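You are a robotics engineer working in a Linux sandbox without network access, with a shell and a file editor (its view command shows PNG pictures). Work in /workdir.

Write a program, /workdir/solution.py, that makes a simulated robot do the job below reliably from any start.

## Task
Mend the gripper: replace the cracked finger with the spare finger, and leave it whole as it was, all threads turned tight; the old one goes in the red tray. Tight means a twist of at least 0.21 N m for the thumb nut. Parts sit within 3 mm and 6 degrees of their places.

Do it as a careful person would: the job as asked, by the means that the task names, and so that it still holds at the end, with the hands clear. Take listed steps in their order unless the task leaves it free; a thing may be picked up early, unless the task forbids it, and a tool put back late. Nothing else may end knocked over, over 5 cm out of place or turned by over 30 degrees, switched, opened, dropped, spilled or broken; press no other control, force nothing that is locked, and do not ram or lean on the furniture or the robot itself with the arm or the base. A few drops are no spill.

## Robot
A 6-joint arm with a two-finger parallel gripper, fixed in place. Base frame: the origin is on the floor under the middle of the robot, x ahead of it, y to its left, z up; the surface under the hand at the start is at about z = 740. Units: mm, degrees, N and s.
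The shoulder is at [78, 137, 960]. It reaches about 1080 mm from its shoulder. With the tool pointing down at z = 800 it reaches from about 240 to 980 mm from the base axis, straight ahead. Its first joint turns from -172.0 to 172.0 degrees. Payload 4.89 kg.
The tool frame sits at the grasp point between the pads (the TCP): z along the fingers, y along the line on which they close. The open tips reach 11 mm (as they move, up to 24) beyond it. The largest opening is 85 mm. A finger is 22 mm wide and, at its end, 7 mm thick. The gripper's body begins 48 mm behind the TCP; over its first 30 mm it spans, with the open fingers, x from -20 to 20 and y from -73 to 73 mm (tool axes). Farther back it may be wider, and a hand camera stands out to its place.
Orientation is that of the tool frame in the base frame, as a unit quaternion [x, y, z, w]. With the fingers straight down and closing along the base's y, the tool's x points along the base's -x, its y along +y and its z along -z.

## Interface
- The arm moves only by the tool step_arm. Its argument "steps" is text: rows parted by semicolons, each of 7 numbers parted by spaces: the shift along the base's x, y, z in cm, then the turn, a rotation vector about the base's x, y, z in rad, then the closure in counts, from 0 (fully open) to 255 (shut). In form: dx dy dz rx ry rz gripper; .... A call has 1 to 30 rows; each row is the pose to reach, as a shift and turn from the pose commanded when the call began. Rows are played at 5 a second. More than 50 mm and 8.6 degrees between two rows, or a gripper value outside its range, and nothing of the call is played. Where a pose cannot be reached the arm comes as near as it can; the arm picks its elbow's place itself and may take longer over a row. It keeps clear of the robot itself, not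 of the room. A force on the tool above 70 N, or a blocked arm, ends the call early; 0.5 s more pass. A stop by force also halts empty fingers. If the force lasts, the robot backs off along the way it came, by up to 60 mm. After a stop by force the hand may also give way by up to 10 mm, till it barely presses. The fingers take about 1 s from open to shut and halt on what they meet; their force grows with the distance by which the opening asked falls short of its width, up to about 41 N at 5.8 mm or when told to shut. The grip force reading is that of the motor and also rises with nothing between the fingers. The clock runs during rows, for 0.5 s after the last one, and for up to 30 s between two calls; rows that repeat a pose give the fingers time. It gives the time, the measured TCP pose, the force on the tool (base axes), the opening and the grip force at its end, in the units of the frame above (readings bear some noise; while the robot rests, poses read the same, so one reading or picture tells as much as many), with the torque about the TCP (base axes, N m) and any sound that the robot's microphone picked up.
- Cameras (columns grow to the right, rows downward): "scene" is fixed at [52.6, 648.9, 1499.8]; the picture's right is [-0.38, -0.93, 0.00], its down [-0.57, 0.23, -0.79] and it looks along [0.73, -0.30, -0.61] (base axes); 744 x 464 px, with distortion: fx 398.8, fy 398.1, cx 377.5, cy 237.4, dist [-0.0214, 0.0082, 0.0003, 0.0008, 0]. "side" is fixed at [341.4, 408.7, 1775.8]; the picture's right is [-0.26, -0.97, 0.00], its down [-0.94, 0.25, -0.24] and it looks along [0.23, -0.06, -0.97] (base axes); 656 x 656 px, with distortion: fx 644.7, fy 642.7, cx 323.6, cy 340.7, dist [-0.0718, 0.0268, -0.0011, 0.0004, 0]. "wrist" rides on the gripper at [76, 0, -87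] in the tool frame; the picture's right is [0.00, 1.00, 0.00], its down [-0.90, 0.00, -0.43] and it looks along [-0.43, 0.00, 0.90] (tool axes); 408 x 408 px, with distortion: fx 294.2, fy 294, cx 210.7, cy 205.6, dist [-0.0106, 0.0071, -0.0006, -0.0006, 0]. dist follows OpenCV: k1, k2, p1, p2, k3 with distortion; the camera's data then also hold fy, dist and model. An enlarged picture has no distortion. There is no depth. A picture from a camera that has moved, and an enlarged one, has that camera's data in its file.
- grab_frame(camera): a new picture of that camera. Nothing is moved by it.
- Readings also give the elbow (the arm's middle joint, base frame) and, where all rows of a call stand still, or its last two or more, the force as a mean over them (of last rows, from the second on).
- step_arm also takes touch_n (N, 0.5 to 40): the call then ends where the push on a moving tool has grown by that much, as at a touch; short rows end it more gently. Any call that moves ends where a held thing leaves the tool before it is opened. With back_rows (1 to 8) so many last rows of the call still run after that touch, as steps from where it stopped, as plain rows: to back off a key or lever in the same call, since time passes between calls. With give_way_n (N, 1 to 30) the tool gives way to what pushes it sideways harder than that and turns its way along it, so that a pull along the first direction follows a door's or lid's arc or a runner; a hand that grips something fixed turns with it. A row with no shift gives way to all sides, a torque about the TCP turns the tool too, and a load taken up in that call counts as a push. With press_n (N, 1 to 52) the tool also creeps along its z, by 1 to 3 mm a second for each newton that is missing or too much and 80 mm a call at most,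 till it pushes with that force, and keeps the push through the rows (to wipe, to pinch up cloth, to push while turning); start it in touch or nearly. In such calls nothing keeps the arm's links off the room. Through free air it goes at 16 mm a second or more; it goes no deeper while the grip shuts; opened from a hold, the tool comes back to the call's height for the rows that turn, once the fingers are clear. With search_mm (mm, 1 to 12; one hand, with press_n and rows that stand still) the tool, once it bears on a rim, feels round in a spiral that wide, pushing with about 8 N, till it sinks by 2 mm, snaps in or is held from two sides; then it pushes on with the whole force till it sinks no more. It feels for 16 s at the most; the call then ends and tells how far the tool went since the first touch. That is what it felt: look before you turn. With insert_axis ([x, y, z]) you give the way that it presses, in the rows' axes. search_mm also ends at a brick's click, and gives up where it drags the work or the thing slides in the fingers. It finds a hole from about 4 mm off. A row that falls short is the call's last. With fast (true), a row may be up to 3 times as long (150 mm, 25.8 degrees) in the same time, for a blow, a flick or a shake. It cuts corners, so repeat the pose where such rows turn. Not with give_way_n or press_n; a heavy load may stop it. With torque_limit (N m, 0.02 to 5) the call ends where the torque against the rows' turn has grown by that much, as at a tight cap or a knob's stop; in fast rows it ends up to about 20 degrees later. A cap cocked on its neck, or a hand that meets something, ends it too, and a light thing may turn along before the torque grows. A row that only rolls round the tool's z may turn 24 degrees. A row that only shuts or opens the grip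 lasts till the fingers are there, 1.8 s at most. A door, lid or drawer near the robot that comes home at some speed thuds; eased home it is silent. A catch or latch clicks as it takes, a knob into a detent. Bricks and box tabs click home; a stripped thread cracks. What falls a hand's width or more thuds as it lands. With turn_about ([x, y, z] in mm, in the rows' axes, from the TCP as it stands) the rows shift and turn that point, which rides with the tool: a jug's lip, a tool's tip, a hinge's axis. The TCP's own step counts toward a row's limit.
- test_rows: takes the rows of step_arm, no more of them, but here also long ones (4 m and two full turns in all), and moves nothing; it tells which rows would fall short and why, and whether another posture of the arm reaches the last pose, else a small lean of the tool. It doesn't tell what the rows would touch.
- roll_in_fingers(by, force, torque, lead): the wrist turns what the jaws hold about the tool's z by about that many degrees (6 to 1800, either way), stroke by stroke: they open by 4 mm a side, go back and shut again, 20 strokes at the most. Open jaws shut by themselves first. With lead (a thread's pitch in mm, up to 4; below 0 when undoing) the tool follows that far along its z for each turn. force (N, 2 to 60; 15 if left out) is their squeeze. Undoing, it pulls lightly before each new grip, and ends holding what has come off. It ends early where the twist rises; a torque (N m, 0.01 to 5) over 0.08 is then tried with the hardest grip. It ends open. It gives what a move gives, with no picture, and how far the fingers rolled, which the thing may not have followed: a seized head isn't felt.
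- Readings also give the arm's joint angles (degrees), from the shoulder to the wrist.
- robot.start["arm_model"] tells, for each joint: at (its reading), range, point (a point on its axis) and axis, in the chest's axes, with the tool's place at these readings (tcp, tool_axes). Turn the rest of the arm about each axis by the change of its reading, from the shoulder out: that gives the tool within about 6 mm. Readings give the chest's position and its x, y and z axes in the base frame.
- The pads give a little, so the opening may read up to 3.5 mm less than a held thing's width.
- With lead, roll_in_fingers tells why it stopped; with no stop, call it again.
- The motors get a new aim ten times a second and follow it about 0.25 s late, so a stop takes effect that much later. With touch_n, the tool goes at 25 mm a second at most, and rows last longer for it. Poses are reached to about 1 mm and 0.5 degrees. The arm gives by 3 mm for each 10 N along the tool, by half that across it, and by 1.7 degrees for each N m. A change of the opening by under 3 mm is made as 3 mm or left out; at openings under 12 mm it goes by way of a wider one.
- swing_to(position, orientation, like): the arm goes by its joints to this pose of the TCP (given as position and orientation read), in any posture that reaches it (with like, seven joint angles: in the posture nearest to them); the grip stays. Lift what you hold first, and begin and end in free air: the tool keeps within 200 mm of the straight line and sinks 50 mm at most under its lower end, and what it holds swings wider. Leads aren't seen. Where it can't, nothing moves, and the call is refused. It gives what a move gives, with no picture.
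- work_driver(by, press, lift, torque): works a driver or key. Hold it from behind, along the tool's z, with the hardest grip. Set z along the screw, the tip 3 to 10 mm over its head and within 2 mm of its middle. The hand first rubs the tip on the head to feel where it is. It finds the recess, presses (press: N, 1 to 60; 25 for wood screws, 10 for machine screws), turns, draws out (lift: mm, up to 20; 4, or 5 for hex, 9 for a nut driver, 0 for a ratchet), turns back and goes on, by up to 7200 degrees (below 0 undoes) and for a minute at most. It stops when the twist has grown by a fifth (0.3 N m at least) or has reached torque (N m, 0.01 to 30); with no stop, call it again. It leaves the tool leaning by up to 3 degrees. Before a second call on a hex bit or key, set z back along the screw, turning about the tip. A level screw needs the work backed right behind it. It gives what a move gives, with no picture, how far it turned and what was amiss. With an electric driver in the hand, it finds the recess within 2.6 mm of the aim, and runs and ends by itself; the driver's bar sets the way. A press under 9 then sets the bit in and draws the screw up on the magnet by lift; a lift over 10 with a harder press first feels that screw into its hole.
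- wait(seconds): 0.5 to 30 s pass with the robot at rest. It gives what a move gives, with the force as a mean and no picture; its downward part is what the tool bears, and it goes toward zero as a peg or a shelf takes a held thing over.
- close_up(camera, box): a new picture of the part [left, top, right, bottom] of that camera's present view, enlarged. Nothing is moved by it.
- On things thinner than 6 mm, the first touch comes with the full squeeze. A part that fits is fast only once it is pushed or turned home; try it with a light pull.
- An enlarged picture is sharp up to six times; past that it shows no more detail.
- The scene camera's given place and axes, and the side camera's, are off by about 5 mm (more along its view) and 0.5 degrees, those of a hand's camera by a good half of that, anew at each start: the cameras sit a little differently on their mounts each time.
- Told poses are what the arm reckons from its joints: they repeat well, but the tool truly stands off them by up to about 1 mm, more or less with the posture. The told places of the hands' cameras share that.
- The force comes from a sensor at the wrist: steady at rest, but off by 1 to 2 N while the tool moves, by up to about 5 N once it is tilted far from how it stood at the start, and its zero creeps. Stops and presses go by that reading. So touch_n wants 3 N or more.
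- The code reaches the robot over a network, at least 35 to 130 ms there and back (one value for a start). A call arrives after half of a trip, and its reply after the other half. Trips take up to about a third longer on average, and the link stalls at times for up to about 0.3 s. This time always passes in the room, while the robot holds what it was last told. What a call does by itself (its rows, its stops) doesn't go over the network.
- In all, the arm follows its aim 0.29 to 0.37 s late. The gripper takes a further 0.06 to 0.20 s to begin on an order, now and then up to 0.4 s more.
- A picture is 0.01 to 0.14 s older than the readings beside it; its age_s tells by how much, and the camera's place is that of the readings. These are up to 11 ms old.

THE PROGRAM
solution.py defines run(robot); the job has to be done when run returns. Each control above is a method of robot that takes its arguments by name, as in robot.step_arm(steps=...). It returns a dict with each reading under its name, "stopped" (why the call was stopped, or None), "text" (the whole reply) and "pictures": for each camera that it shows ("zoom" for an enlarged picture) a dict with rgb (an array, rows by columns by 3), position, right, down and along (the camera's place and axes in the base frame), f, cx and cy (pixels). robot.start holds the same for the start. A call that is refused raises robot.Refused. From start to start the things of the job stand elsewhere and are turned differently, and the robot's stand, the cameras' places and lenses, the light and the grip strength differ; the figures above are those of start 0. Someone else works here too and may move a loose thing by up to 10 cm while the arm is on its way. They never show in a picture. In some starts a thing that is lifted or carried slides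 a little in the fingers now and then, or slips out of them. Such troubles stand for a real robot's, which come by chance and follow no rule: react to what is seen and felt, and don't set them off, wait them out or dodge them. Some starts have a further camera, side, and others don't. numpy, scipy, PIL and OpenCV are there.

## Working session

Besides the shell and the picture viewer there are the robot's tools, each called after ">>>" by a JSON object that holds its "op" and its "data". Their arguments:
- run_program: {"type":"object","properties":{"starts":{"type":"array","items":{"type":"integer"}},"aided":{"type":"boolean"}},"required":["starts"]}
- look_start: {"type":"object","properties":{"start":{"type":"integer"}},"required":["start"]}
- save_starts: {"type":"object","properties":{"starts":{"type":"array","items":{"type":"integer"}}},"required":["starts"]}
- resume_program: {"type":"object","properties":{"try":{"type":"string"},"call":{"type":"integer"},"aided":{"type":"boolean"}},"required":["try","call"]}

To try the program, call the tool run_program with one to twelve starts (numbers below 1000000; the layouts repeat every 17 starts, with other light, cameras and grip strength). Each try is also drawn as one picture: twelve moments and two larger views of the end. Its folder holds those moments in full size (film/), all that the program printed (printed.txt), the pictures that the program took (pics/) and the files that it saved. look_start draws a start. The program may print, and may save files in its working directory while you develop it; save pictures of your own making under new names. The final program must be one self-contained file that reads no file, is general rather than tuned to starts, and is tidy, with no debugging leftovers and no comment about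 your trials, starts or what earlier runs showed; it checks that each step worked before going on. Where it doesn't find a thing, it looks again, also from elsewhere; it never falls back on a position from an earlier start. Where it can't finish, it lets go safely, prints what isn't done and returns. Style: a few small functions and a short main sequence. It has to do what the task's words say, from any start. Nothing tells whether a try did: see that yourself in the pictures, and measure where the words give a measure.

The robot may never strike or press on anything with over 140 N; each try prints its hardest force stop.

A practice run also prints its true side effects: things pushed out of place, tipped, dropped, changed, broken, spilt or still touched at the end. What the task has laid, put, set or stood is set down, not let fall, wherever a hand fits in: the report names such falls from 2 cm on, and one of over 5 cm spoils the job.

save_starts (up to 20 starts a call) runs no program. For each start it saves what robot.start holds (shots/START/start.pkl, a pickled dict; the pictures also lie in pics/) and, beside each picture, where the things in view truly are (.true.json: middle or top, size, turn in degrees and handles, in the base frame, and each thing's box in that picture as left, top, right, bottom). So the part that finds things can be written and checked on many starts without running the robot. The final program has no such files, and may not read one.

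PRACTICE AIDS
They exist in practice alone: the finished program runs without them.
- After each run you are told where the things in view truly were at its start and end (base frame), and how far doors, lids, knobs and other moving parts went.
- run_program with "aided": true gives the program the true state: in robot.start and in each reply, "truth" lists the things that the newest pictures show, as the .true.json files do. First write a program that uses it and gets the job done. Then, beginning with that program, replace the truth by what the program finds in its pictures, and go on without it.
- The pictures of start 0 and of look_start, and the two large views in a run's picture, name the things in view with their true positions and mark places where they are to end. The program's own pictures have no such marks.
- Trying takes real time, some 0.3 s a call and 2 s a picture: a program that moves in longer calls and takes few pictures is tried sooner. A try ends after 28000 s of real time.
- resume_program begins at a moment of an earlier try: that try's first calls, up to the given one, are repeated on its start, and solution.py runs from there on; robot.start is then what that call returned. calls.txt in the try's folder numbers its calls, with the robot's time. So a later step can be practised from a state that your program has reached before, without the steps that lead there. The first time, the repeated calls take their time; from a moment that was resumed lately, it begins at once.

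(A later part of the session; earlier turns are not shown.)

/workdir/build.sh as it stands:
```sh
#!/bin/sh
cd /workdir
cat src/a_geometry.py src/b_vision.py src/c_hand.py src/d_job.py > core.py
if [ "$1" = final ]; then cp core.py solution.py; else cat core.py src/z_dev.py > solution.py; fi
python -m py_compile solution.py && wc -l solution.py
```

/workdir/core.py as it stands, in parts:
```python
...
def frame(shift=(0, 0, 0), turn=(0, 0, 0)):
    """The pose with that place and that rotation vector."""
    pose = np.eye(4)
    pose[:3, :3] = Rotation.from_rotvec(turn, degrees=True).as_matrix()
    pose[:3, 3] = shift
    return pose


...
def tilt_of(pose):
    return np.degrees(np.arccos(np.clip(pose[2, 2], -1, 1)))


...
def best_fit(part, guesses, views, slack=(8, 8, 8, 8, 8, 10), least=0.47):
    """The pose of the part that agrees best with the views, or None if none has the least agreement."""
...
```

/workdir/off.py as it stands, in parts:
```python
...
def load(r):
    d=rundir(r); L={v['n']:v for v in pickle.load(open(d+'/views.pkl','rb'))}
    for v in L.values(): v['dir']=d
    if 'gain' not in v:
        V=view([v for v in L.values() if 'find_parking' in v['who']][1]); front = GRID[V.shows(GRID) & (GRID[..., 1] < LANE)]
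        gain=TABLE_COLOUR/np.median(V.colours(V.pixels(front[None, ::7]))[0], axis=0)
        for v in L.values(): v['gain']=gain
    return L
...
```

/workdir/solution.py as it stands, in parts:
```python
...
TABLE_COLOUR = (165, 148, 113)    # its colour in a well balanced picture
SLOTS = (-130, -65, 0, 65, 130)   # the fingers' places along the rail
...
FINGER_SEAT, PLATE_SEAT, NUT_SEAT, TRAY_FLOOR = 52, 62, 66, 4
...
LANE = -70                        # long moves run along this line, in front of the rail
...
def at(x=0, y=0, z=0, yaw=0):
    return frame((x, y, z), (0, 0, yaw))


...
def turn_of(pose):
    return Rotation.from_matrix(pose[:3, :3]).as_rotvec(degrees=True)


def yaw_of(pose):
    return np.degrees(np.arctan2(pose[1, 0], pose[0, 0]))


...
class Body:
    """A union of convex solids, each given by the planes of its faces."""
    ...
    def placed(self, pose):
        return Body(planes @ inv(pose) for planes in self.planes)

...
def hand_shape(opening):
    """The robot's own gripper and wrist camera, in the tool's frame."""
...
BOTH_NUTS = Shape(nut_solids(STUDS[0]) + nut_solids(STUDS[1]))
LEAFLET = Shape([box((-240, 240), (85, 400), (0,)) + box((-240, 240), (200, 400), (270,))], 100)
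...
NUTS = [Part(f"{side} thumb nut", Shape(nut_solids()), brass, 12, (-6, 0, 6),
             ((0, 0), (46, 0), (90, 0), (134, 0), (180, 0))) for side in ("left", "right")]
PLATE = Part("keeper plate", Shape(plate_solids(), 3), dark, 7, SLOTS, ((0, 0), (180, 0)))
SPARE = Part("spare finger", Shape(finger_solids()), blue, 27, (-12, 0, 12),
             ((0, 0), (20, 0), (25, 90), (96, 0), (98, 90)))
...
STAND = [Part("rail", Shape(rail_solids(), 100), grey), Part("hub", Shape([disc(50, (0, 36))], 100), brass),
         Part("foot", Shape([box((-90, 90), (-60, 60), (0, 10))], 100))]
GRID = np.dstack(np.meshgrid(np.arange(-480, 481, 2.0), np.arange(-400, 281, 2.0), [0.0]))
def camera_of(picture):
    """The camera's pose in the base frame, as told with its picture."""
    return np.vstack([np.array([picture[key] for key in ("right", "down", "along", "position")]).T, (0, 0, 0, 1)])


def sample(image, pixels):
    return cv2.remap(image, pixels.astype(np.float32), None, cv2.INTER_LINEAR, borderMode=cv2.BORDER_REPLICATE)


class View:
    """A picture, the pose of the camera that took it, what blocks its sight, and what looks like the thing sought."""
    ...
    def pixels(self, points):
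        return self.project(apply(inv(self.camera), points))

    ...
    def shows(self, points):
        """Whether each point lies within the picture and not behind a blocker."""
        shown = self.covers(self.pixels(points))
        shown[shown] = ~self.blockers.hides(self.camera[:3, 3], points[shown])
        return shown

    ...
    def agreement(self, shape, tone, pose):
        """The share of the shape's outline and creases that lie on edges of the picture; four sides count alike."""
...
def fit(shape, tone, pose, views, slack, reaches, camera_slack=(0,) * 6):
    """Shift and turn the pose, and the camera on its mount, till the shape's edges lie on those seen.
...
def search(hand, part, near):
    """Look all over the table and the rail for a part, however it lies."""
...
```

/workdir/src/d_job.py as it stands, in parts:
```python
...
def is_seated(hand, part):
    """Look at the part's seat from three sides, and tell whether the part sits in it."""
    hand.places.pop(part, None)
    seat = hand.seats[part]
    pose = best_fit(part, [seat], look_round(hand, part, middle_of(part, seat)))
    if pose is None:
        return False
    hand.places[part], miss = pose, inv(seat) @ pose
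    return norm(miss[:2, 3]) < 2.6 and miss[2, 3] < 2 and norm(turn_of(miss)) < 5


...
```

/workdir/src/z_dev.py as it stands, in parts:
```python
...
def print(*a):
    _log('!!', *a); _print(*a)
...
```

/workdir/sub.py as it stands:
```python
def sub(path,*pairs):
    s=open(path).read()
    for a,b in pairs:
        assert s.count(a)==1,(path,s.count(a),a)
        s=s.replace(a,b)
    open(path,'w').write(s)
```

```bash
cd /workdir && cat > e43.py <<'EOF'
import json, numpy as np, cv2
from solution import *
np.set_printoptions(precision=2, suppress=True, linewidth=200)
D='runs/052_start8021/pics/'
def pic(n,k):
    p=json.load(open(f'{D}{n:03d}_{k}.json')); p['rgb']=cv2.imread(f'{D}{n:03d}_{k}.png')[:,:,::-1].copy(); return p
def pp(T): return 'None' if T is None else '[%.2f %.2f %.2f | yaw %.2f zx %.2f zy %.2f]' % (*T[:3, 3], yaw_of(T), np.degrees(np.arcsin(T[0, 2])), np.degrees(np.arcsin(T[1, 2])))
origin=at(640,250,740,-90)
M=np.eye(4); M[:3,:3]=np.array([[0,1,0],[-0.9,0,-0.43],[-0.43,0,0.9]]).T; M[:3,:3]=Rotation.from_matrix(M[:3,:3]).as_matrix(); M[:3,3]=(76,0,-87)
def V(n,k,gain=1,width=85,B=Body(),A=Body(),mount=np.eye(4)):
    p=pic(n,k); cam=inv(origin)@camera_of(p)
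    jaws=Body(hand_shape(width).planes[:-1]).placed(cam@inv(M))
    return View(p,cam@mount,gain,jaws+B,A)
v=V(7,'wrist'); front = GRID[v.shows(GRID) & (GRID[..., 1] < LANE)]
gain = TABLE_COLOUR / np.median(sample(v.image, v.pixels(front[None, ::7]))[0], axis=0)
views=[V(n,'zoom',gain) for n in (9,12,15,18,21,24)]
rail, mount = fit(BOTH_NUTS, brass, at(z=NUT_SEAT), views, slack=(6, 6, 0, 0, 0, 1), reaches=(64, 48, 32, 24, 16, 11, 7, 5, 3, 2), camera_slack=(3, 3, 3, 0.3, 0.3, 0.3))
print(pp(rail), pp(mount)); origin=origin@rail@at(z=-NUT_SEAT)
B=sum((SPARE.shape.placed(at(x,0,52)) for x in SLOTS), sum((s.shape for s in STAND),LEAFLET))
seat=at(0,0,62,180)
for ns in ((267,269,272),(378,380,382)):
    views=[V(n,'wrist',gain,63,B,mount=mount) for n in ns]
    print(ns,'seat agree',[round(v.agreement(PLATE.shape,dark,seat),2) for v in views])
    for reaches in ((4, 3, 2), (24, 16, 11, 7, 5, 3, 2)):
        pose,_=fit(PLATE.shape,dark,seat,views,(8,8,8,8,8,10),reaches)
        print('  ',reaches,pp(pose),[round(v.agreement(PLATE.shape,dark,pose),2) for v in views])
EOF
OMP_NUM_THREADS=1 python3 e43.py
```

```text
[0.84 1.21 66.00 | yaw -0.04 zx 0.00 zy 0.00] [1.90 -0.17 -2.14 | yaw -0.07 zx -0.09 zy -0.21]
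(267, 269, 272) seat agree [np.float64(0.77), np.float64(0.64), np.float64(0.62)]
   (4, 3, 2) [-0.40 -0.12 62.96 | yaw -179.96 zx -0.02 zy 4.14] [np.float64(0.69), np.float64(0.74), np.float64(0.89)]
   (24, 16, 11, 7, 5, 3, 2) [-0.20 -0.56 63.78 | yaw -179.95 zx 0.00 zy 6.74] [np.float64(0.78), np.float64(0.6), np.float64(0.86)]
(378, 380, 382) seat agree [np.float64(0.84), np.float64(0.79), np.float64(0.83)]
   (4, 3, 2) [-0.30 0.07 61.30 | yaw 179.68 zx -0.03 zy -0.66] [np.float64(0.79), np.float64(0.85), np.float64(0.77)]
   (24, 16, 11, 7, 5, 3, 2) [-0.31 0.07 61.29 | yaw 179.68 zx -0.05 zy -0.69] [np.float64(0.78), np.float64(0.85), np.float64(0.77)]
```

>>> {"op": "run_program", "data": {"starts": [510001,510002,510003,510004,510005,510006,510007,510008,510009,510010,510011,510012]}}

```text
start 510001: the program ran to its end; ended at 1116 s after 406 calls; force stops 0; side effects: none; picture: runs/053_start510001/film.png
truly, at the start (base frame, mm): blue finger middle [740.0, 80.0, 820.0], turned -90.0 degrees; blue finger middle [740.0, 15.0, 820.0], turned -90.0 degrees; blue finger middle [740.0, -50.0, 820.0], turned -90.0 degrees; spare finger middle [781.0, -385.0, 772.0], turned -78.0 degrees; blue finger middle [740.0, -180.0, 820.0], turned -90.0 degrees; keeper plate middle [740.0, -50.0, 809.0], turned -90.0 degrees; thumb nut middle [740.0, 128.0, 815.0], turned -90.0 degrees; thumb nut middle [740.0, -228.0, 815.0], turned -90.0 degrees; cracked finger middle [740.0, -115.0, 820.0], turned -90.0 degrees; red tray top [716.0, 159.0, 744.0], turned 146.0 degrees
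truly, at the end (base frame, mm): blue finger middle [740.0, 80.0, 820.0], turned -90.0 degrees; blue finger middle [740.0, 15.0, 820.0], turned -90.0 degrees; blue finger middle [740.0, -50.0, 820.0], turned -90.0 degrees; spare finger middle [740.0, -115.0, 820.0], turned -90.0 degrees; blue finger middle [740.0, -180.0, 820.0], turned -90.0 degrees; keeper plate middle [740.0, -50.0, 809.0], turned -90.0 degrees; thumb nut middle [740.0, 128.0, 815.0], turned -94.0 degrees; thumb nut middle [740.0, -228.0, 815.0], turned -90.0 degrees; cracked finger middle [700.0, 179.0, 772.0], turned -34.0 degrees; red tray top [716.0, 159.0, 744.0], turned 146.0 degrees; green tray middle [781.0, -385.0, 750.0], turned -78.0 degrees; leaflet middle [930.0, -60.0, 873.0], turned -87.0 degrees
Setback: the right thumb nut did not get to its place.
The gripper is mended.

start 510002: the program ran to its end; ended at 1381 s after 497 calls; force stops 0; side effects: none; picture: runs/053_start510002/film.png
truly, at the start (base frame, mm): blue finger middle [640.0, 430.0, 820.0], turned -90.0 degrees; blue finger middle [640.0, 365.0, 820.0], turned -90.0 degrees; blue finger middle [640.0, 300.0, 820.0], turned -90.0 degrees; spare finger middle [538.0, 41.0, 772.0], turned -111.0 degrees; blue finger middle [640.0, 170.0, 820.0], turned -90.0 degrees; keeper plate middle [640.0, 300.0, 809.0], turned -90.0 degrees; thumb nut middle [640.0, 478.0, 815.0], turned -90.0 degrees; thumb nut middle [640.0, 122.0, 815.0], turned -90.0 degrees; cracked finger middle [640.0, 235.0, 820.0], turned -90.0 degrees; red tray top [672.0, 547.0, 744.0], turned -106.0 degrees; green tray middle [538.0, 41.0, 750.0], turned -111.0 degrees
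truly, at the end (base frame, mm): blue finger middle [640.0, 430.0, 820.0], turned -90.0 degrees; blue finger middle [640.0, 365.0, 820.0], turned -90.0 degrees; blue finger middle [640.0, 300.0, 820.0], turned -90.0 degrees; spare finger middle [640.0, 235.0, 820.0], turned -90.0 degrees; blue finger middle [640.0, 170.0, 820.0], turned -90.0 degrees; keeper plate middle [641.0, 300.0, 809.0], turned -90.0 degrees; thumb nut middle [640.0, 478.0, 815.0], turned -139.0 degrees; thumb nut middle [640.0, 122.0, 815.0], turned -94.0 degrees; cracked finger middle [672.0, 546.0, 772.0], turned -75.0 degrees; red tray top [672.0, 547.0, 744.0], turned -105.0 degrees; green tray middle [538.0, 41.0, 750.0], turned -111.0 degrees; leaflet middle [908.0, 313.0, 873.0], turned -80.0 degrees
Setback: the left thumb nut did not get to its place.
Setback: the left thumb nut did not get to its place.
The gripper is mended.

start 510003: the program ran to its end; ended at 1323 s after 470 calls; force stops 0; side effects: none; picture: runs/053_start510003/film.png
truly, at the start (base frame, mm): blue finger middle [640.0, 580.0, 820.0], turned -90.0 degrees; blue finger middle [640.0, 515.0, 820.0], turned -90.0 degrees; blue finger middle [640.0, 450.0, 820.0], turned -90.0 degrees; spare finger middle [569.0, 235.0, 772.0], turned -98.0 degrees; blue finger middle [640.0, 320.0, 820.0], turned -90.0 degrees; keeper plate middle [640.0, 450.0, 809.0], turned -90.0 degrees; thumb nut middle [640.0, 628.0, 815.0], turned -90.0 degrees; thumb nut middle [640.0, 272.0, 815.0], turned -90.0 degrees; cracked finger middle [640.0, 385.0, 820.0], turned -90.0 degrees; red tray top [610.0, 722.0, 744.0], turned 87.0 degrees; green tray middle [569.0, 235.0, 750.0], turned -98.0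 degrees
truly, at the end (base frame, mm): blue finger middle [640.0, 580.0, 820.0], turned -90.0 degrees; blue finger middle [640.0, 515.0, 820.0], turned -90.0 degrees; blue finger middle [640.0, 450.0, 820.0], turned -90.0 degrees; spare finger middle [640.0, 385.0, 820.0], turned -90.0 degrees; blue finger middle [640.0, 320.0, 820.0], turned -90.0 degrees; keeper plate middle [640.0, 451.0, 809.0], turned -90.0 degrees; thumb nut middle [640.0, 628.0, 815.0], turned -115.0 degrees; thumb nut middle [640.0, 272.0, 815.0], turned -93.0 degrees; cracked finger middle [611.0, 722.0, 772.0], turned -93.0 degrees; red tray top [610.0, 722.0, 744.0], turned 86.0 degrees; green tray middle [569.0, 235.0, 750.0], turned -98.0 degrees; leaflet middle [857.0, 457.0, 873.0], turned -96.0 degrees
Setback: the left thumb nut is not tight on its seat.
The gripper is mended.

start 510004: the program ran to its end; ended at 1016 s after 377 calls; force stops 0; side effects: none; picture: runs/053_start510004/film.png
truly, at the start (base frame, mm): blue finger middle [640.0, 480.0, 820.0], turned -90.0 degrees; blue finger middle [640.0, 415.0, 820.0], turned -90.0 degrees; blue finger middle [640.0, 350.0, 820.0], turned -90.0 degrees; spare finger middle [750.0, 72.0, 772.0], turned -123.0 degrees; blue finger middle [640.0, 220.0, 820.0], turned -90.0 degrees; keeper plate middle [640.0, 350.0, 809.0], turned -90.0 degrees; thumb nut middle [640.0, 528.0, 815.0], turned -90.0 degrees; thumb nut middle [640.0, 172.0, 815.0], turned -90.0 degrees; cracked finger middle [640.0, 285.0, 820.0], turned -90.0 degrees; red tray top [545.0, 543.0, 744.0], turned 94.0 degrees; green tray middle [750.0, 72.0, 750.0], turned -123.0 degrees
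truly, at the end (base frame, mm): blue finger middle [640.0, 480.0, 820.0], turned -90.0 degrees; blue finger middle [640.0, 415.0, 820.0], turned -90.0 degrees; blue finger middle [640.0, 350.0, 820.0], turned -90.0 degrees; spare finger middle [640.0, 285.0, 820.0], turned -90.0 degrees; blue finger middle [640.0, 220.0, 820.0], turned -90.0 degrees; keeper plate middle [640.0, 351.0, 809.0], turned -90.0 degrees; thumb nut middle [640.0, 528.0, 815.0], turned -95.0 degrees; thumb nut middle [640.0, 172.0, 815.0], turned -97.0 degrees; cracked finger middle [545.0, 544.0, 772.0], turned -86.0 degrees; red tray top [545.0, 543.0, 744.0], turned 94.0 degrees; green tray middle [750.0, 72.0, 750.0], turned -123.0 degrees; leaflet middle [866.0, 441.0, 873.0], turned -90.0 degrees
The gripper is mended.

start 510005: the program ran to its end; ended at 1048 s after 378 calls; force stops 0; side effects: none; picture: runs/053_start510005/film.png
truly, at the start (base frame, mm): blue finger middle [740.0, 530.0, 820.0], turned -90.0 degrees; blue finger middle [740.0, 465.0, 820.0], turned -90.0 degrees; blue finger middle [740.0, 400.0, 820.0], turned -90.0 degrees; spare finger middle [666.0, 113.0, 772.0], turned -85.0 degrees; blue finger middle [740.0, 270.0, 820.0], turned -90.0 degrees; keeper plate middle [740.0, 400.0, 809.0], turned -90.0 degrees; thumb nut middle [740.0, 578.0, 815.0], turned -90.0 degrees; thumb nut middle [740.0, 222.0, 815.0], turned -90.0 degrees; cracked finger middle [740.0, 335.0, 820.0], turned -90.0 degrees; red tray top [765.0, 635.0, 744.0], turned 156.0 degrees
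truly, at the end (base frame, mm): blue finger middle [740.0, 530.0, 820.0], turned -90.0 degrees; blue finger middle [740.0, 465.0, 820.0], turned -90.0 degrees; blue finger middle [740.0, 400.0, 820.0], turned -90.0 degrees; spare finger middle [740.0, 335.0, 820.0], turned -90.0 degrees; blue finger middle [740.0, 270.0, 820.0], turned -90.0 degrees; keeper plate middle [740.0, 400.0, 809.0], turned -90.0 degrees; thumb nut middle [740.0, 578.0, 815.0], turned -94.0 degrees; thumb nut middle [740.0, 222.0, 815.0], turned -97.0 degrees; cracked finger middle [760.0, 640.0, 772.0], turned 64.0 degrees; red tray top [765.0, 635.0, 744.0], turned 156.0 degrees; green tray middle [666.0, 113.0, 750.0], turned -85.0 degrees; leaflet middle [1004.0, 413.0, 873.0], turned -81.0 degrees
The gripper is mended.

start 510006: the program ran to its end; ended at 1166 s after 440 calls; force stops 0; side effects: none; picture: runs/053_start510006/film.png
truly, at the start (base frame, mm): blue finger middle [640.0, 530.0, 820.0], turned -90.0 degrees; blue finger middle [640.0, 465.0, 820.0], turned -90.0 degrees; blue finger middle [640.0, 400.0, 820.0], turned -90.0 degrees; spare finger middle [539.0, 232.0, 772.0], turned -111.0 degrees; blue finger middle [640.0, 270.0, 820.0], turned -90.0 degrees; keeper plate middle [640.0, 400.0, 809.0], turned -90.0 degrees; thumb nut middle [640.0, 578.0, 815.0], turned -90.0 degrees; thumb nut middle [640.0, 222.0, 815.0], turned -90.0 degrees; cracked finger middle [640.0, 335.0, 820.0], turned -90.0 degrees; red tray top [663.0, 656.0, 744.0], turned 75.0 degrees; green tray middle [539.0, 232.0, 750.0], turned -111.0 degrees
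truly, at the end (base frame, mm): blue finger middle [640.0, 530.0, 820.0], turned -90.0 degrees; blue finger middle [640.0, 465.0, 820.0], turned -90.0 degrees; blue finger middle [640.0, 400.0, 820.0], turned -90.0 degrees; spare finger middle [640.0, 336.0, 820.0], turned -90.0 degrees; blue finger middle [640.0, 270.0, 820.0], turned -90.0 degrees; keeper plate middle [639.0, 401.0, 809.0], turned -90.0 degrees; thumb nut middle [640.0, 578.0, 815.0], turned -91.0 degrees; thumb nut middle [640.0, 222.0, 815.0], turned -97.0 degrees; cracked finger middle [663.0, 657.0, 772.0], turned -75.0 degrees; red tray top [663.0, 656.0, 744.0], turned 75.0 degrees; green tray middle [539.0, 232.0, 750.0], turned -111.0 degrees; leaflet middle [879.0, 425.0, 873.0], turned -94.0 degrees
Setback: the right thumb nut does not go into its place.
The gripper is mended.

start 510007: the program ran to its end; ended at 1013 s after 376 calls; force stops 0; side effects: none; picture: runs/053_start510007/film.png
truly, at the start (base frame, mm): blue finger middle [690.0, 580.0, 820.0], turned -90.0 degrees; blue finger middle [690.0, 515.0, 820.0], turned -90.0 degrees; blue finger middle [690.0, 450.0, 820.0], turned -90.0 degrees; spare finger middle [737.0, 142.0, 772.0], turned -119.0 degrees; blue finger middle [690.0, 320.0, 820.0], turned -90.0 degrees; keeper plate middle [690.0, 450.0, 809.0], turned -90.0 degrees; thumb nut middle [690.0, 628.0, 815.0], turned -90.0 degrees; thumb nut middle [690.0, 272.0, 815.0], turned -90.0 degrees; cracked finger middle [690.0, 385.0, 820.0], turned -90.0 degrees; red tray top [587.0, 605.0, 744.0], turned -38.0 degrees; green tray middle [737.0, 142.0, 750.0], turned -119.0 degrees
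truly, at the end (base frame, mm): blue finger middle [690.0, 580.0, 820.0], turned -90.0 degrees; blue finger middle [690.0, 515.0, 820.0], turned -90.0 degrees; blue finger middle [690.0, 450.0, 820.0], turned -90.0 degrees; spare finger middle [690.0, 385.0, 820.0], turned -90.0 degrees; blue finger middle [690.0, 320.0, 820.0], turned -90.0 degrees; keeper plate middle [690.0, 451.0, 809.0], turned -90.0 degrees; thumb nut middle [690.0, 628.0, 815.0], turned -94.0 degrees; thumb nut middle [690.0, 272.0, 815.0], turned -94.0 degrees; cracked finger middle [586.0, 605.0, 772.0], turned -98.0 degrees; red tray top [587.0, 605.0, 744.0], turned -38.0 degrees; green tray middle [737.0, 142.0, 750.0], turned -119.0 degrees; leaflet middle [948.0, 490.0, 873.0], turned -90.0 degrees; red tray middle [587.0, 605.0, 750.0], turned -38.0 degrees
The gripper is mended.

start 510008: the program ran to its end; ended at 1098 s after 404 calls; force stops 0; side effects: none; picture: runs/053_start510008/film.png
truly, at the start (base frame, mm): blue finger middle [792.0, -466.0, 820.0], turned -135.0 degrees; blue finger middle [746.0, -512.0, 820.0], turned -135.0 degrees; blue finger middle [700.0, -558.0, 820.0], turned -135.0 degrees; spare finger middle [529.0, -766.0, 772.0], turned -109.0 degrees; blue finger middle [608.0, -650.0, 820.0], turned -135.0 degrees; keeper plate middle [700.0, -558.0, 809.0], turned -135.0 degrees; thumb nut middle [826.0, -432.0, 815.0], turned -135.0 degrees; thumb nut middle [574.0, -684.0, 815.0], turned -135.0 degrees; cracked finger middle [654.0, -604.0, 820.0], turned -135.0 degrees; red tray top [847.0, -406.0, 744.0], turned 63.0 degrees
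truly, at the end (base frame, mm): blue finger middle [792.0, -466.0, 820.0], turned -135.0 degrees; blue finger middle [746.0, -512.0, 820.0], turned -135.0 degrees; blue finger middle [700.0, -558.0, 820.0], turned -135.0 degrees; spare finger middle [655.0, -604.0, 820.0], turned -135.0 degrees; blue finger middle [608.0, -650.0, 820.0], turned -135.0 degrees; keeper plate middle [700.0, -558.0, 809.0], turned -135.0 degrees; thumb nut middle [826.0, -432.0, 815.0], turned -127.0 degrees; thumb nut middle [574.0, -684.0, 815.0], turned -138.0 degrees; cracked finger middle [859.0, -384.0, 772.0], turned -118.0 degrees; red tray top [847.0, -406.0, 744.0], turned 63.0 degrees; green tray middle [529.0, -766.0, 750.0], turned -109.0 degrees; leaflet middle [871.0, -719.0, 873.0], turned -141.0 degrees
Setback: the left thumb nut could not be gripped.
The gripper is mended.

start 510009: the program ran to its end; ended at 1050 s after 377 calls; force stops 0; side effects: none; picture: runs/053_start510009/film.png
truly, at the start (base frame, mm): blue finger middle [740.0, 480.0, 820.0], turned -90.0 degrees; blue finger middle [740.0, 415.0, 820.0], turned -90.0 degrees; blue finger middle [740.0, 350.0, 820.0], turned -90.0 degrees; spare finger middle [632.0, 45.0, 772.0], turned -84.0 degrees; blue finger middle [740.0, 220.0, 820.0], turned -90.0 degrees; keeper plate middle [740.0, 350.0, 809.0], turned -90.0 degrees; thumb nut middle [740.0, 528.0, 815.0], turned -90.0 degrees; thumb nut middle [740.0, 172.0, 815.0], turned -90.0 degrees; cracked finger middle [740.0, 285.0, 820.0], turned -90.0 degrees; red tray top [752.0, 564.0, 744.0], turned 124.0 degrees; green tray middle [632.0, 45.0, 750.0], turned -84.0 degrees
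truly, at the end (base frame, mm): blue finger middle [740.0, 480.0, 820.0], turned -90.0 degrees; blue finger middle [740.0, 415.0, 820.0], turned -90.0 degrees; blue finger middle [740.0, 350.0, 820.0], turned -90.0 degrees; spare finger middle [740.0, 285.0, 820.0], turned -90.0 degrees; blue finger middle [740.0, 220.0, 820.0], turned -90.0 degrees; keeper plate middle [740.0, 350.0, 809.0], turned -90.0 degrees; thumb nut middle [740.0, 528.0, 815.0], turned -97.0 degrees; thumb nut middle [740.0, 172.0, 815.0], turned -90.0 degrees; cracked finger middle [750.0, 581.0, 772.0], turned 94.0 degrees; red tray top [752.0, 564.0, 744.0], turned 124.0 degrees; green tray middle [632.0, 45.0, 750.0], turned -84.0 degrees; leaflet middle [1020.0, 329.0, 873.0], turned -90.0 degrees
The gripper is mended.

start 510010: the program ran to its end; ended at 989 s after 377 calls; force stops 0; side effects: none; picture: runs/053_start510010/film.png
truly, at the start (base frame, mm): blue finger middle [690.0, 430.0, 820.0], turned -90.0 degrees; blue finger middle [690.0, 365.0, 820.0], turned -90.0 degrees; blue finger middle [690.0, 300.0, 820.0], turned -90.0 degrees; spare finger middle [665.0, 7.0, 772.0], turned -126.0 degrees; blue finger middle [690.0, 170.0, 820.0], turned -90.0 degrees; keeper plate middle [690.0, 300.0, 809.0], turned -90.0 degrees; thumb nut middle [690.0, 478.0, 815.0], turned -90.0 degrees; thumb nut middle [690.0, 122.0, 815.0], turned -90.0 degrees; cracked finger middle [690.0, 235.0, 820.0], turned -90.0 degrees; red tray top [678.0, 525.0, 744.0], turned 37.0 degrees; green tray middle [665.0, 7.0, 750.0], turned -126.0 degrees
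truly, at the end (base frame, mm): blue finger middle [690.0, 430.0, 820.0], turned -90.0 degrees; blue finger middle [690.0, 365.0, 820.0], turned -90.0 degrees; blue finger middle [690.0, 300.0, 820.0], turned -90.0 degrees; spare finger middle [690.0, 235.0, 820.0], turned -89.0 degrees; blue finger middle [690.0, 170.0, 820.0], turned -90.0 degrees; keeper plate middle [691.0, 301.0, 809.0], turned -90.0 degrees; thumb nut middle [690.0, 478.0, 815.0], turned -94.0 degrees; thumb nut middle [690.0, 122.0, 815.0], turned -94.0 degrees; cracked finger middle [674.0, 532.0, 772.0], turned 97.0 degrees; red tray top [678.0, 525.0, 744.0], turned 37.0 degrees; green tray middle [665.0, 7.0, 750.0], turned -126.0 degrees; leaflet middle [898.0, 239.0, 873.0], turned -84.0 degrees
The gripper is mended.

start 510011: the program ran to its end; ended at 1585 s after 548 calls; force stops 0; side effects: none; picture: runs/053_start510011/film.png
truly, at the start (base frame, mm): blue finger middle [640.0, 380.0, 820.0], turned -90.0 degrees; blue finger middle [640.0, 315.0, 820.0], turned -90.0 degrees; blue finger middle [640.0, 250.0, 820.0], turned -90.0 degrees; spare finger middle [770.0, -58.0, 772.0], turned -61.0 degrees; blue finger middle [640.0, 120.0, 820.0], turned -90.0 degrees; keeper plate middle [640.0, 250.0, 809.0], turned -90.0 degrees; thumb nut middle [640.0, 428.0, 815.0], turned -90.0 degrees; thumb nut middle [640.0, 72.0, 815.0], turned -90.0 degrees; cracked finger middle [640.0, 185.0, 820.0], turned -90.0 degrees; red tray top [602.0, 467.0, 744.0], turned 67.0 degrees
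truly, at the end (base frame, mm): blue finger middle [640.0, 380.0, 820.0], turned -90.0 degrees; blue finger middle [640.0, 315.0, 820.0], turned -90.0 degrees; blue finger middle [640.0, 250.0, 820.0], turned -90.0 degrees; spare finger middle [640.0, 185.0, 820.0], turned -90.0 degrees; blue finger middle [640.0, 120.0, 820.0], turned -90.0 degrees; keeper plate middle [640.0, 250.0, 809.0], turned -90.0 degrees; thumb nut middle [640.0, 428.0, 815.0], turned -3.0 degrees; thumb nut middle [640.0, 72.0, 815.0], turned -138.0 degrees; cracked finger middle [586.0, 472.0, 772.0], turned -22.0 degrees; red tray top [602.0, 467.0, 744.0], turned 67.0 degrees; green tray middle [770.0, -58.0, 750.0], turned -61.0 degrees; leaflet middle [858.0, 322.0, 873.0], turned -91.0 degrees
Setback: the right thumb nut did not get to its place.
Setback: the left thumb nut did not get to its place.
Setback: the left thumb nut could not be gripped.
The gripper is mended.

start 510012: the program ran to its end; ended at 1036 s after 374 calls; force stops 0; side effects: none; picture: runs/053_start510012/film.png
truly, at the start (base frame, mm): blue finger middle [740.0, 480.0, 820.0], turned -90.0 degrees; blue finger middle [740.0, 415.0, 820.0], turned -90.0 degrees; blue finger middle [740.0, 350.0, 820.0], turned -90.0 degrees; spare finger middle [675.0, 125.0, 772.0], turned -52.0 degrees; blue finger middle [740.0, 220.0, 820.0], turned -90.0 degrees; keeper plate middle [740.0, 350.0, 809.0], turned -90.0 degrees; thumb nut middle [740.0, 528.0, 815.0], turned -90.0 degrees; thumb nut middle [740.0, 172.0, 815.0], turned -90.0 degrees; cracked finger middle [740.0, 285.0, 820.0], turned -90.0 degrees; red tray top [663.0, 571.0, 744.0], turned 88.0 degrees
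truly, at the end (base frame, mm): blue finger middle [740.0, 480.0, 820.0], turned -90.0 degrees; blue finger middle [740.0, 415.0, 820.0], turned -90.0 degrees; blue finger middle [740.0, 350.0, 820.0], turned -90.0 degrees; spare finger middle [740.0, 285.0, 820.0], turned -90.0 degrees; blue finger middle [740.0, 220.0, 820.0], turned -90.0 degrees; keeper plate middle [739.0, 350.0, 809.0], turned -90.0 degrees; thumb nut middle [740.0, 528.0, 815.0], turned -91.0 degrees; thumb nut middle [740.0, 172.0, 815.0], turned -94.0 degrees; cracked finger middle [663.0, 571.0, 772.0], turned -92.0 degrees; red tray top [663.0, 571.0, 744.0], turned 88.0 degrees; green tray middle [675.0, 125.0, 750.0], turned -52.0 degrees; leaflet middle [998.0, 336.0, 873.0], turned -89.0 degrees
The gripper is mended.
```

```bash
cd /workdir && for r in 053_start510003 053_start510004; do echo "== $r"; python3 - <<EOF
L=[l.split() for l in open('runs/$r/calls.txt')]
s=''.join({'step_arm':'.','grab_frame':'G','close_up':'c','swing_to':'S'}.get(l[3],'?') for l in L if len(l)>3)
for i in range(0,len(s),100): print(i+1, L[i][1], s[i:i+100])
t=[float(l[1]) for l in L]
for i in range(225,len(t),25): print(i+1, ' '.join(f'{t[k]-t[k-1]:.1f}{s[k] if s[k]!="." else ""}' for k in range(i,min(i+25,len(t)))))
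EOF
done; ls runs/053_start510003/pics | grep zoom.png | tail -16 | tr '\n' ' '
```

```text
== 053_start510003
1 1.6 .S.G.G.c.c..c.c..c.c..G.G.G...G.G.G..c.c.c..........................................................
101 363.5 ....................G.G.G........c.......G.G.G..c..c.......c......c.c.c..c.c.c..c.c.c..c.c.c..c.c.c.
201 610.0 .c.c.c..G......G.G......G.G.G..c.......c.........................................................c.c
301 846.6 .c...G.G.G............................c....................................................c.c.c..c.
401 1154.0 ......c.........................................................c.c.c.
226 2.5 0.1G 2.5 0.1G 2.4 3.6 0.0c 1.5 2.0 1.1 1.1 5.7 2.4 9.0 0.1c 1.8 1.1 2.7 2.3 3.9 1.9 3.9 1.7 3.8 1.7
251 3.9 1.7 3.6 1.7 4.0 1.7 3.7 1.8 3.8 1.7 3.7 1.9 3.9 1.7 3.8 1.7 3.7 1.8 3.9 1.7 3.8 1.7 3.7 1.8 3.9
276 3.7 3.8 3.7 4.1 3.7 3.6 3.3 1.5 3.4 1.1 1.1 1.1 1.2 1.1 1.2 1.1 1.1 1.2 1.1 2.3 2.4 1.7 0.1c 2.5 0.1c
301 2.5 0.1c 2.0 5.3 2.4 0.1G 3.9 0.1G 4.3 0.1G 2.1 4.2 1.1 1.1 3.1 1.8 4.5 6.0 5.3 5.8 5.2 5.8 5.5 5.2 5.6
326 5.6 5.3 5.6 5.5 5.6 5.2 5.8 5.6 5.3 5.6 5.8 2.1 4.8 0.0c 1.7 1.2 2.6 2.3 4.1 1.8 4.3 1.8 4.3 1.8 4.4
351 1.8 4.1 1.7 3.9 1.8 3.9 1.8 4.1 1.8 4.1 1.7 4.0 1.8 3.7 1.8 3.9 1.7 4.2 1.8 3.9 1.8 3.7 2.4 3.7 3.8
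376 4.3 3.8 4.1 3.8 3.6 3.9 1.6 3.1 1.1 1.2 1.1 1.2 1.1 2.3 2.4 1.9 0.0c 2.6 0.1c 2.5 0.1c 2.1 4.6 0.0c 1.4
401 1.9 1.2 1.1 5.7 2.2 8.2 0.0c 1.7 1.1 2.6 2.4 3.9 1.7 4.4 1.7 4.3 1.8 4.3 1.7 4.0 1.7 4.0 1.7 3.9 1.7
426 3.8 1.7 3.5 1.8 3.7 1.7 3.6 1.7 3.5 1.8 3.9 1.7 3.6 1.7 3.7 1.8 3.9 3.7 4.0 3.7 3.9 3.8 3.9 3.3 1.4
451 3.1 1.1 1.1 1.2 1.1 1.1 1.2 1.1 1.1 1.2 1.1 2.3 2.4 1.7 0.0c 2.6 0.0c 2.6 0.0c 1.7
== 053_start510004
1 2.1 .S.G.G.c.c..c.c..c.c..G.G.G...G.G.G..c.c.c..........................................................
101 357.4 ....................G.G.G........c.......G.G.G..c..c........c......c.c.c..c.c.c..c.c.c..c.c.c..c.c.c
201 597.4 ..c.c.c..G......G.G......G.G.G..c.......c.........................................................c.
301 837.6 c.c..c.......c.........................................................c.c.c.
226 0.1G 2.6 0.1G 2.5 0.1G 2.2 3.5 0.2c 1.6 1.9 1.1 1.1 5.6 2.1 8.5 0.1c 1.9 1.1 2.6 2.4 3.5 1.7 3.7 1.7 3.6
251 1.7 3.8 1.8 3.8 1.7 3.7 1.7 3.4 1.8 3.7 1.7 3.6 1.7 4.1 1.7 4.1 1.7 4.3 1.7 3.8 1.7 3.7 1.6 4.3 1.7
276 3.9 3.7 4.1 3.7 4.1 3.7 4.1 3.3 1.4 3.3 1.1 1.1 1.1 1.1 1.1 1.1 1.9 1.1 1.9 1.1 2.5 2.4 2.5 0.1c 2.5
301 0.1c 2.6 0.1c 1.5 4.4 0.1c 1.4 1.9 1.1 1.1 5.7 2.3 8.5 0.2c 1.8 2.6 2.5 3.4 1.7 3.8 1.9 3.7 1.7 3.4 1.7
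326 3.7 1.7 3.9 1.7 3.7 1.7 3.4 1.7 3.9 1.7 3.4 1.7 3.6 1.7 3.5 2.1 3.7 2.1 3.7 1.7 3.9 1.7 3.7 3.7 3.5
351 3.8 3.6 3.7 3.9 3.4 1.5 3.2 1.1 1.1 1.2 1.1 1.1 1.1 1.1 1.1 1.1 1.1 1.2 2.3 2.3 1.7 0.1c 2.5 0.1c 2.6
376 0.0c 1.6
244_zoom.png 247_zoom.png 274_zoom.png 283_zoom.png 344_zoom.png 346_zoom.png 349_zoom.png 389_zoom.png 444_zoom.png 446_zoom.png 448_zoom.png 451_zoom.png 460_zoom.png 520_zoom.png 522_zoom.png 524_zoom.png 
```

```bash
cd /workdir && ls runs/053_start510003/pics | grep -E 'zoom.png|wrist.png' | head -10 | tr '\n' ' ' && cat > e44.py <<'EOF'
import json, numpy as np, cv2, glob, re
from solution import *
np.set_printoptions(precision=2, suppress=True, linewidth=200)
D='runs/053_start510003/pics/'
def pic(n,k):
    p=json.load(open(f'{D}{n:03d}_{k}.json')); p['rgb']=cv2.imread(f'{D}{n:03d}_{k}.png')[:,:,::-1].copy(); return p
def pp(T): return 'None' if T is None else '[%.2f %.2f %.2f | yaw %.2f zx %.2f zy %.2f]' % (*T[:3, 3], yaw_of(T), np.degrees(np.arcsin(T[0, 2])), np.degrees(np.arcsin(T[1, 2])))
origin=at(640,450,740,-90)
M=np.eye(4); M[:3,:3]=np.array([[0,1,0],[-0.9,0,-0.43],[-0.43,0,0.9]]).T; M[:3,:3]=Rotation.from_matrix(M[:3,:3]).as_matrix(); M[:3,3]=(76,0,-87)
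def V(n,k,gain=1,width=85,B=Body(),A=Body(),mount=np.eye(4)):
    p=pic(n,k); cam=inv(origin)@camera_of(p)
    jaws=Body(hand_shape(width).planes[:-1]).placed(cam@inv(M))
    return View(p,cam@mount,gain,jaws+B,A)
num=lambda k:[int(f.split('/')[-1][:3]) for f in sorted(glob.glob(D+f'*_{k}.png'))]
v=V(num('wrist')[2],'wrist'); front = GRID[v.shows(GRID) & (GRID[..., 1] < LANE)]
gain = TABLE_COLOUR / np.median(sample(v.image, v.pixels(front[None, ::7]))[0], axis=0)
views=[V(n,'zoom',gain) for n in num('zoom')[:6]]
rail, mount = fit(BOTH_NUTS, brass, at(z=NUT_SEAT), views, slack=(6, 6, 0, 0, 0, 1), reaches=(64, 48, 32, 24, 16, 11, 7, 5, 3, 2), camera_slack=(3, 3, 3, 0.3, 0.3, 0.3))
print(pp(rail), pp(mount)); origin=origin@rail@at(z=-NUT_SEAT)
B=sum((SPARE.shape.placed(at(x,0,52)) for x in SLOTS), sum((s.shape for s in STAND),LEAFLET))+PLATE.shape.placed(at(z=62))
seat=at(-178,0,66,180); N=NUTS[0]; ims=[]
for ns in ((344,346,349),(444,446,448)):
    views=[V(n,'zoom',gain,44,B,mount=mount) for n in ns]
    ims.append(np.hstack([cv2.imread(f'{D}{n}_zoom.png') for n in ns]))
    print(ns,'seat agree',np.array([v.agreement(N.shape,brass,seat) for v in views]))
    for reaches in ((4, 3, 2), (24, 16, 11, 7, 5, 3, 2)):
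        pose,_=fit(N.shape,brass,seat,views,(8,8,8,8,8,10),reaches)
        print('  ',reaches,pp(pose),np.array([v.agreement(N.shape,brass,pose) for v in views]))
cv2.imwrite('v/nut510003.png',np.vstack(ims))
Y=[]
for f in sorted(glob.glob('runs/0[345][0-9]_*/log.txt')):
    L=open(f).read().split('\n')
    for i,l in enumerate(L):
        if l.startswith('<< is_seated') and 'thumb nut [' in L[i-1]:
            Y.append((float(re.search(r'yaw (\S+)',L[i-1])[1])+90)%180-90)
print('nut yaw misses',len(Y),np.percentile(np.abs(Y),[50,90,97,99,100]))
EOF
OMP_NUM_THREADS=1 python3 e44.py
```

```text
000_wrist.png 004_wrist.png 007_wrist.png 009_zoom.png 012_zoom.png 015_zoom.png 018_zoom.png 021_zoom.png 024_zoom.png 028_wrist.png [0.74 0.10 66.00 | yaw -0.03 zx 0.00 zy 0.00] [-1.76 -0.40 3.66 | yaw -0.02 zx -0.10 zy -0.03]
(344, 346, 349) seat agree [0.67 0.9  0.85]
   (4, 3, 2) [-178.15 -0.00 65.43 | yaw 178.97 zx 0.12 zy 0.12] [0.92 0.89 0.82]
   (24, 16, 11, 7, 5, 3, 2) [-178.14 0.01 65.42 | yaw 178.46 zx 0.09 zy 0.09] [0.92 0.89 0.85]
(444, 446, 448) seat agree [0.89 0.9  0.82]
   (4, 3, 2) [-178.16 -0.18 65.83 | yaw -179.44 zx 0.18 zy 0.04] [0.93 0.88 0.88]
   (24, 16, 11, 7, 5, 3, 2) [-178.13 -0.17 65.82 | yaw 178.69 zx 0.09 zy 0.02] [0.92 0.88 0.88]
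nut yaw misses 254 [0.7  1.6  2.28 2.7  2.82]
```

```bash
cd /workdir && sed -i '/^Y=\[\]/,$d' e44.py && cat >> e44.py <<'EOF'
rng=np.random.default_rng(0)
for ns in ((344,346,349),(444,446,448)):
    out=[]
    for k in range(40):
        common=frame(rng.normal(0,.15,3),rng.normal(0,.03,3))
        views=[V(n,'zoom',gain*rng.normal(1,.01,3),44,B,mount=mount@common@frame(rng.normal(0,.05,3),rng.normal(0,.04,3))) for n in ns]
        miss=inv(seat)@best_fit(N,[seat],views)
        out.append((norm(miss[:2,3]),miss[2,3],tilt_of(miss),abs(yaw_of(miss))))
    print(ns,'xy z tilt yaw: median',np.median(out,0),'max',np.max(out,0), np.sort(np.array(out)[:,3])[-6:])
EOF
OMP_NUM_THREADS=1 python3 e44.py
```

```text
[0.74 0.10 66.00 | yaw -0.03 zx 0.00 zy 0.00] [-1.76 -0.40 3.66 | yaw -0.02 zx -0.10 zy -0.03]
(344, 346, 349) seat agree [0.67 0.9  0.85]
   (4, 3, 2) [-178.15 -0.00 65.43 | yaw 178.97 zx 0.12 zy 0.12] [0.92 0.89 0.82]
   (24, 16, 11, 7, 5, 3, 2) [-178.14 0.01 65.42 | yaw 178.46 zx 0.09 zy 0.09] [0.92 0.89 0.85]
(444, 446, 448) seat agree [0.89 0.9  0.82]
   (4, 3, 2) [-178.16 -0.18 65.83 | yaw -179.44 zx 0.18 zy 0.04] [0.93 0.88 0.88]
   (24, 16, 11, 7, 5, 3, 2) [-178.13 -0.17 65.82 | yaw 178.69 zx 0.09 zy 0.02] [0.92 0.88 0.88]
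(344, 346, 349) xy z tilt yaw: median [ 0.16 -0.27  0.25  0.45] max [0.39 0.38 1.06 2.01] [1.39 1.44 1.79 1.87 1.9  2.01]
(444, 446, 448) xy z tilt yaw: median [ 0.27 -0.17  0.23  0.67] max [0.5  0.64 0.74 2.84] [2.22 2.46 2.66 2.68 2.76 2.84]
```

```bash
cd /workdir && sed -i '/^rng=/,$d' e44.py && cat >> e44.py <<'EOF'
rng=np.random.default_rng(1)
B0=sum((SPARE.shape.placed(at(x,0,52)) for x in SLOTS), sum((s.shape for s in STAND),LEAFLET))
out=[]
for k in range(150):
    common=frame(rng.normal(0,.25,3),rng.normal(0,.05,3))
    Bk=B0+PLATE.shape.placed(frame((0,0,61.3)+rng.normal(0,.5,3),(rng.normal(0,.9),rng.normal(0,.15),rng.normal(0,.2))))
    s=at(-178,0,66,180*(k%2))
    views=[V(n,'zoom',gain*rng.normal(1,.02,3),43,Bk,mount=mount@common@frame(rng.normal(0,.1,3),rng.normal(0,.05,3))) for n in (344,346,349)]
    miss=inv(s)@best_fit(N,[s],views)
    out.append((norm(miss[:2,3]),miss[2,3],tilt_of(miss),abs(yaw_of(miss))))
print('xy z tilt yaw, the six largest\n',np.sort(np.array(out),0)[-6:])
EOF
OMP_NUM_THREADS=1 python3 e44.py | tail -7
```

```text
[0.74 0.10 66.00 | yaw -0.03 zx 0.00 zy 0.00] [-1.76 -0.40 3.66 | yaw -0.02 zx -0.10 zy -0.03]
(344, 346, 349) seat agree [0.67 0.9  0.85]
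   (4, 3, 2) [-178.15 -0.00 65.43 | yaw 178.97 zx 0.12 zy 0.12] [0.92 0.89 0.82]
   (24, 16, 11, 7, 5, 3, 2) [-178.14 0.01 65.42 | yaw 178.46 zx 0.09 zy 0.09] [0.92 0.89 0.85]
(444, 446, 448) seat agree [0.89 0.9  0.82]
   (4, 3, 2) [-178.16 -0.18 65.83 | yaw -179.44 zx 0.18 zy 0.04] [0.93 0.88 0.88]
   (24, 16, 11, 7, 5, 3, 2) [-178.13 -0.17 65.82 | yaw 178.69 zx 0.09 zy 0.02] [0.92 0.88 0.88]Traceback (most recent call last):
  File "/workdir/e44.py", line 38, in <module>
    miss=inv(s)@best_fit(N,[s],views)
         ~~~~~~^~~~~~~~~~~~~~~~~~~~~~
ValueError: matmul: Input operand 1 does not have enough dimensions (has 0, gufunc core with signature (n?,k),(k,m?)->(n?,m?) requires 1)
```

View /workdir/v/nut510003.png

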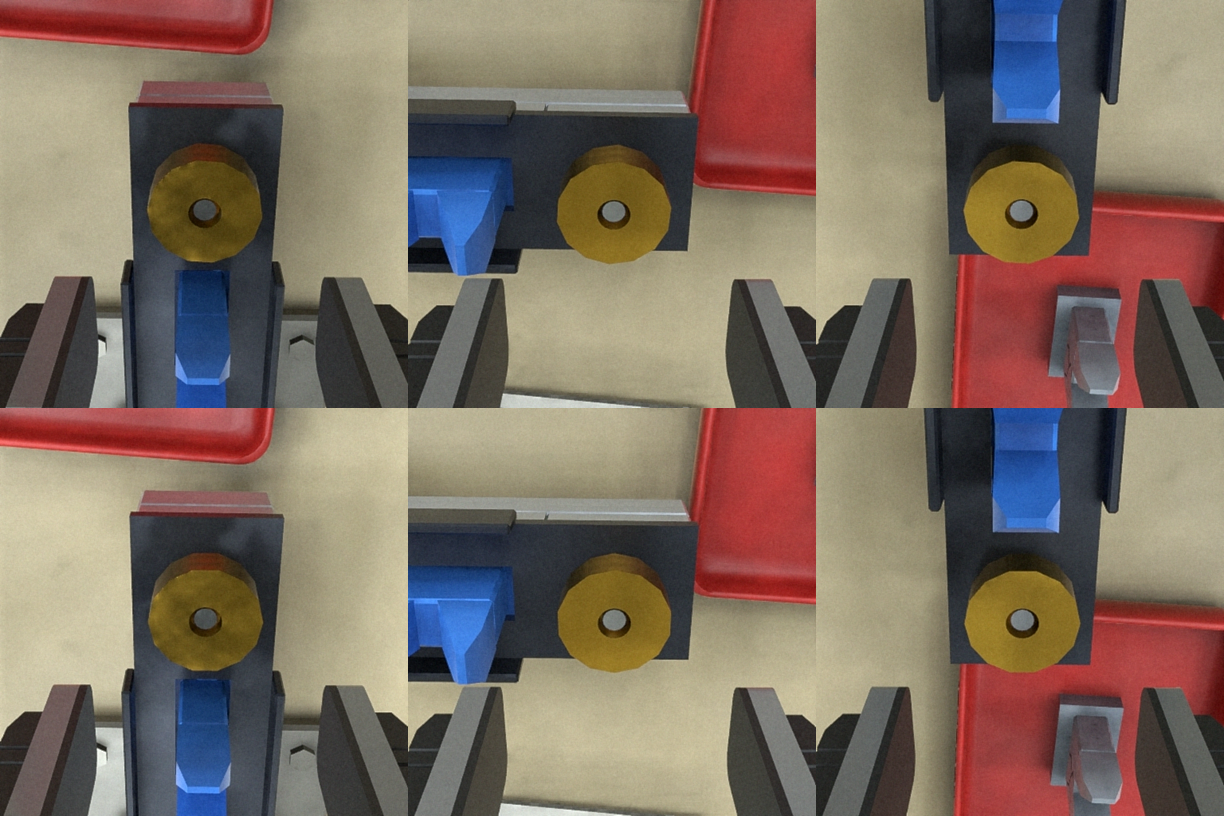

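```bash
cd /workdir && sed -i '/^rng=/,$d' e44.py && cat >> e44.py <<'EOF'
rng=np.random.default_rng(1)
B0=sum((SPARE.shape.placed(at(x,0,52)) for x in SLOTS), sum((s.shape for s in STAND),LEAFLET))
out=[]
for k in range(150):
    common=frame(rng.normal(0,.25,3),rng.normal(0,.05,3))
    Bk=B0+PLATE.shape.placed(frame((0,0,61.3)+rng.normal(0,.5,3),(rng.normal(0,.9),rng.normal(0,.15),rng.normal(0,.2))))
    s=at(-178,0,66,180*(k%2))
    views=[V(n,'zoom',gain*rng.normal(1,.02,3),43,Bk,mount=mount@common@frame(rng.normal(0,.1,3),rng.normal(0,.05,3))) for n in (344,346,349)]
    p=best_fit(N,[s],views)
    if p is None:
        print(k,'None')
        for reaches in ((4, 3, 2), (24, 16, 11, 7, 5, 3, 2)):
            pose,_=fit(N.shape,brass,s,views,(8,8,8,8,8,10),reaches)
            print('  ',reaches,pp(pose),np.array([v.agreement(N.shape,brass,pose) for v in views]))
        continue
    miss=inv(s)@p
    out.append((norm(miss[:2,3]),miss[2,3],tilt_of(miss),abs(yaw_of(miss))))
print('xy z tilt yaw, the six largest\n',np.sort(np.array(out),0)[-6:])
EOF
OMP_NUM_THREADS=1 python3 e44.py | tail -n +8
```

```text
18 None
   (4, 3, 2) [-178.24 -0.04 64.23 | yaw -0.35 zx 2.85 zy -0.53] [0.43 0.74 0.22]
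   (24, 16, 11, 7, 5, 3, 2) [-177.90 -0.08 63.79 | yaw 0.84 zx 1.82 zy 0.23] [0.41 0.77 0.21]
86 None
   (4, 3, 2) [-178.07 0.14 64.74 | yaw 1.25 zx -2.49 zy -0.72] [0.29 0.79 0.33]
   (24, 16, 11, 7, 5, 3, 2) [-177.98 0.00 64.66 | yaw 2.58 zx -2.90 zy -0.01] [0.28 0.8  0.31]
xy z tilt yaw, the six largest
 [[ 0.62  0.49  1.53  3.31]
 [ 0.64  0.52  1.56  3.48]
 [ 0.67  0.53  1.69  3.83]
 [ 0.77  0.63  2.38  8.38]
 [ 0.91  0.72  3.22 10.52]
 [ 0.92  1.06  5.34 11.27]]
```

```bash
cd /workdir && python3 - <<'EOF'
from sub import sub
sub('src/d_job.py', ('''    return norm(miss[:2, 3]) < 2.6 and miss[2, 3] < 2 and norm(turn_of(miss)) < 5
''', '''    turn = tilt_of(miss) if part in NUTS else norm(turn_of(miss))       # the nuts are round
    return norm(miss[:2, 3]) < 2.6 and miss[2, 3] < 2 and turn < 5
'''))
EOF
./build.sh final && python3 -c "import solution" && awk 'length>120' solution.py | wc -l && mkdir -p old/v48 && cp -r src solution.py old/v48/ && diff old/v47/solution.py solution.py
```

```text
1194 solution.py
0
1013c1013,1014
<     return norm(miss[:2, 3]) < 2.6 and miss[2, 3] < 2 and norm(turn_of(miss)) < 5
---
>     turn = tilt_of(miss) if part in NUTS else norm(turn_of(miss))       # the nuts are round
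>     return norm(miss[:2, 3]) < 2.6 and miss[2, 3] < 2 and turn < 5
```

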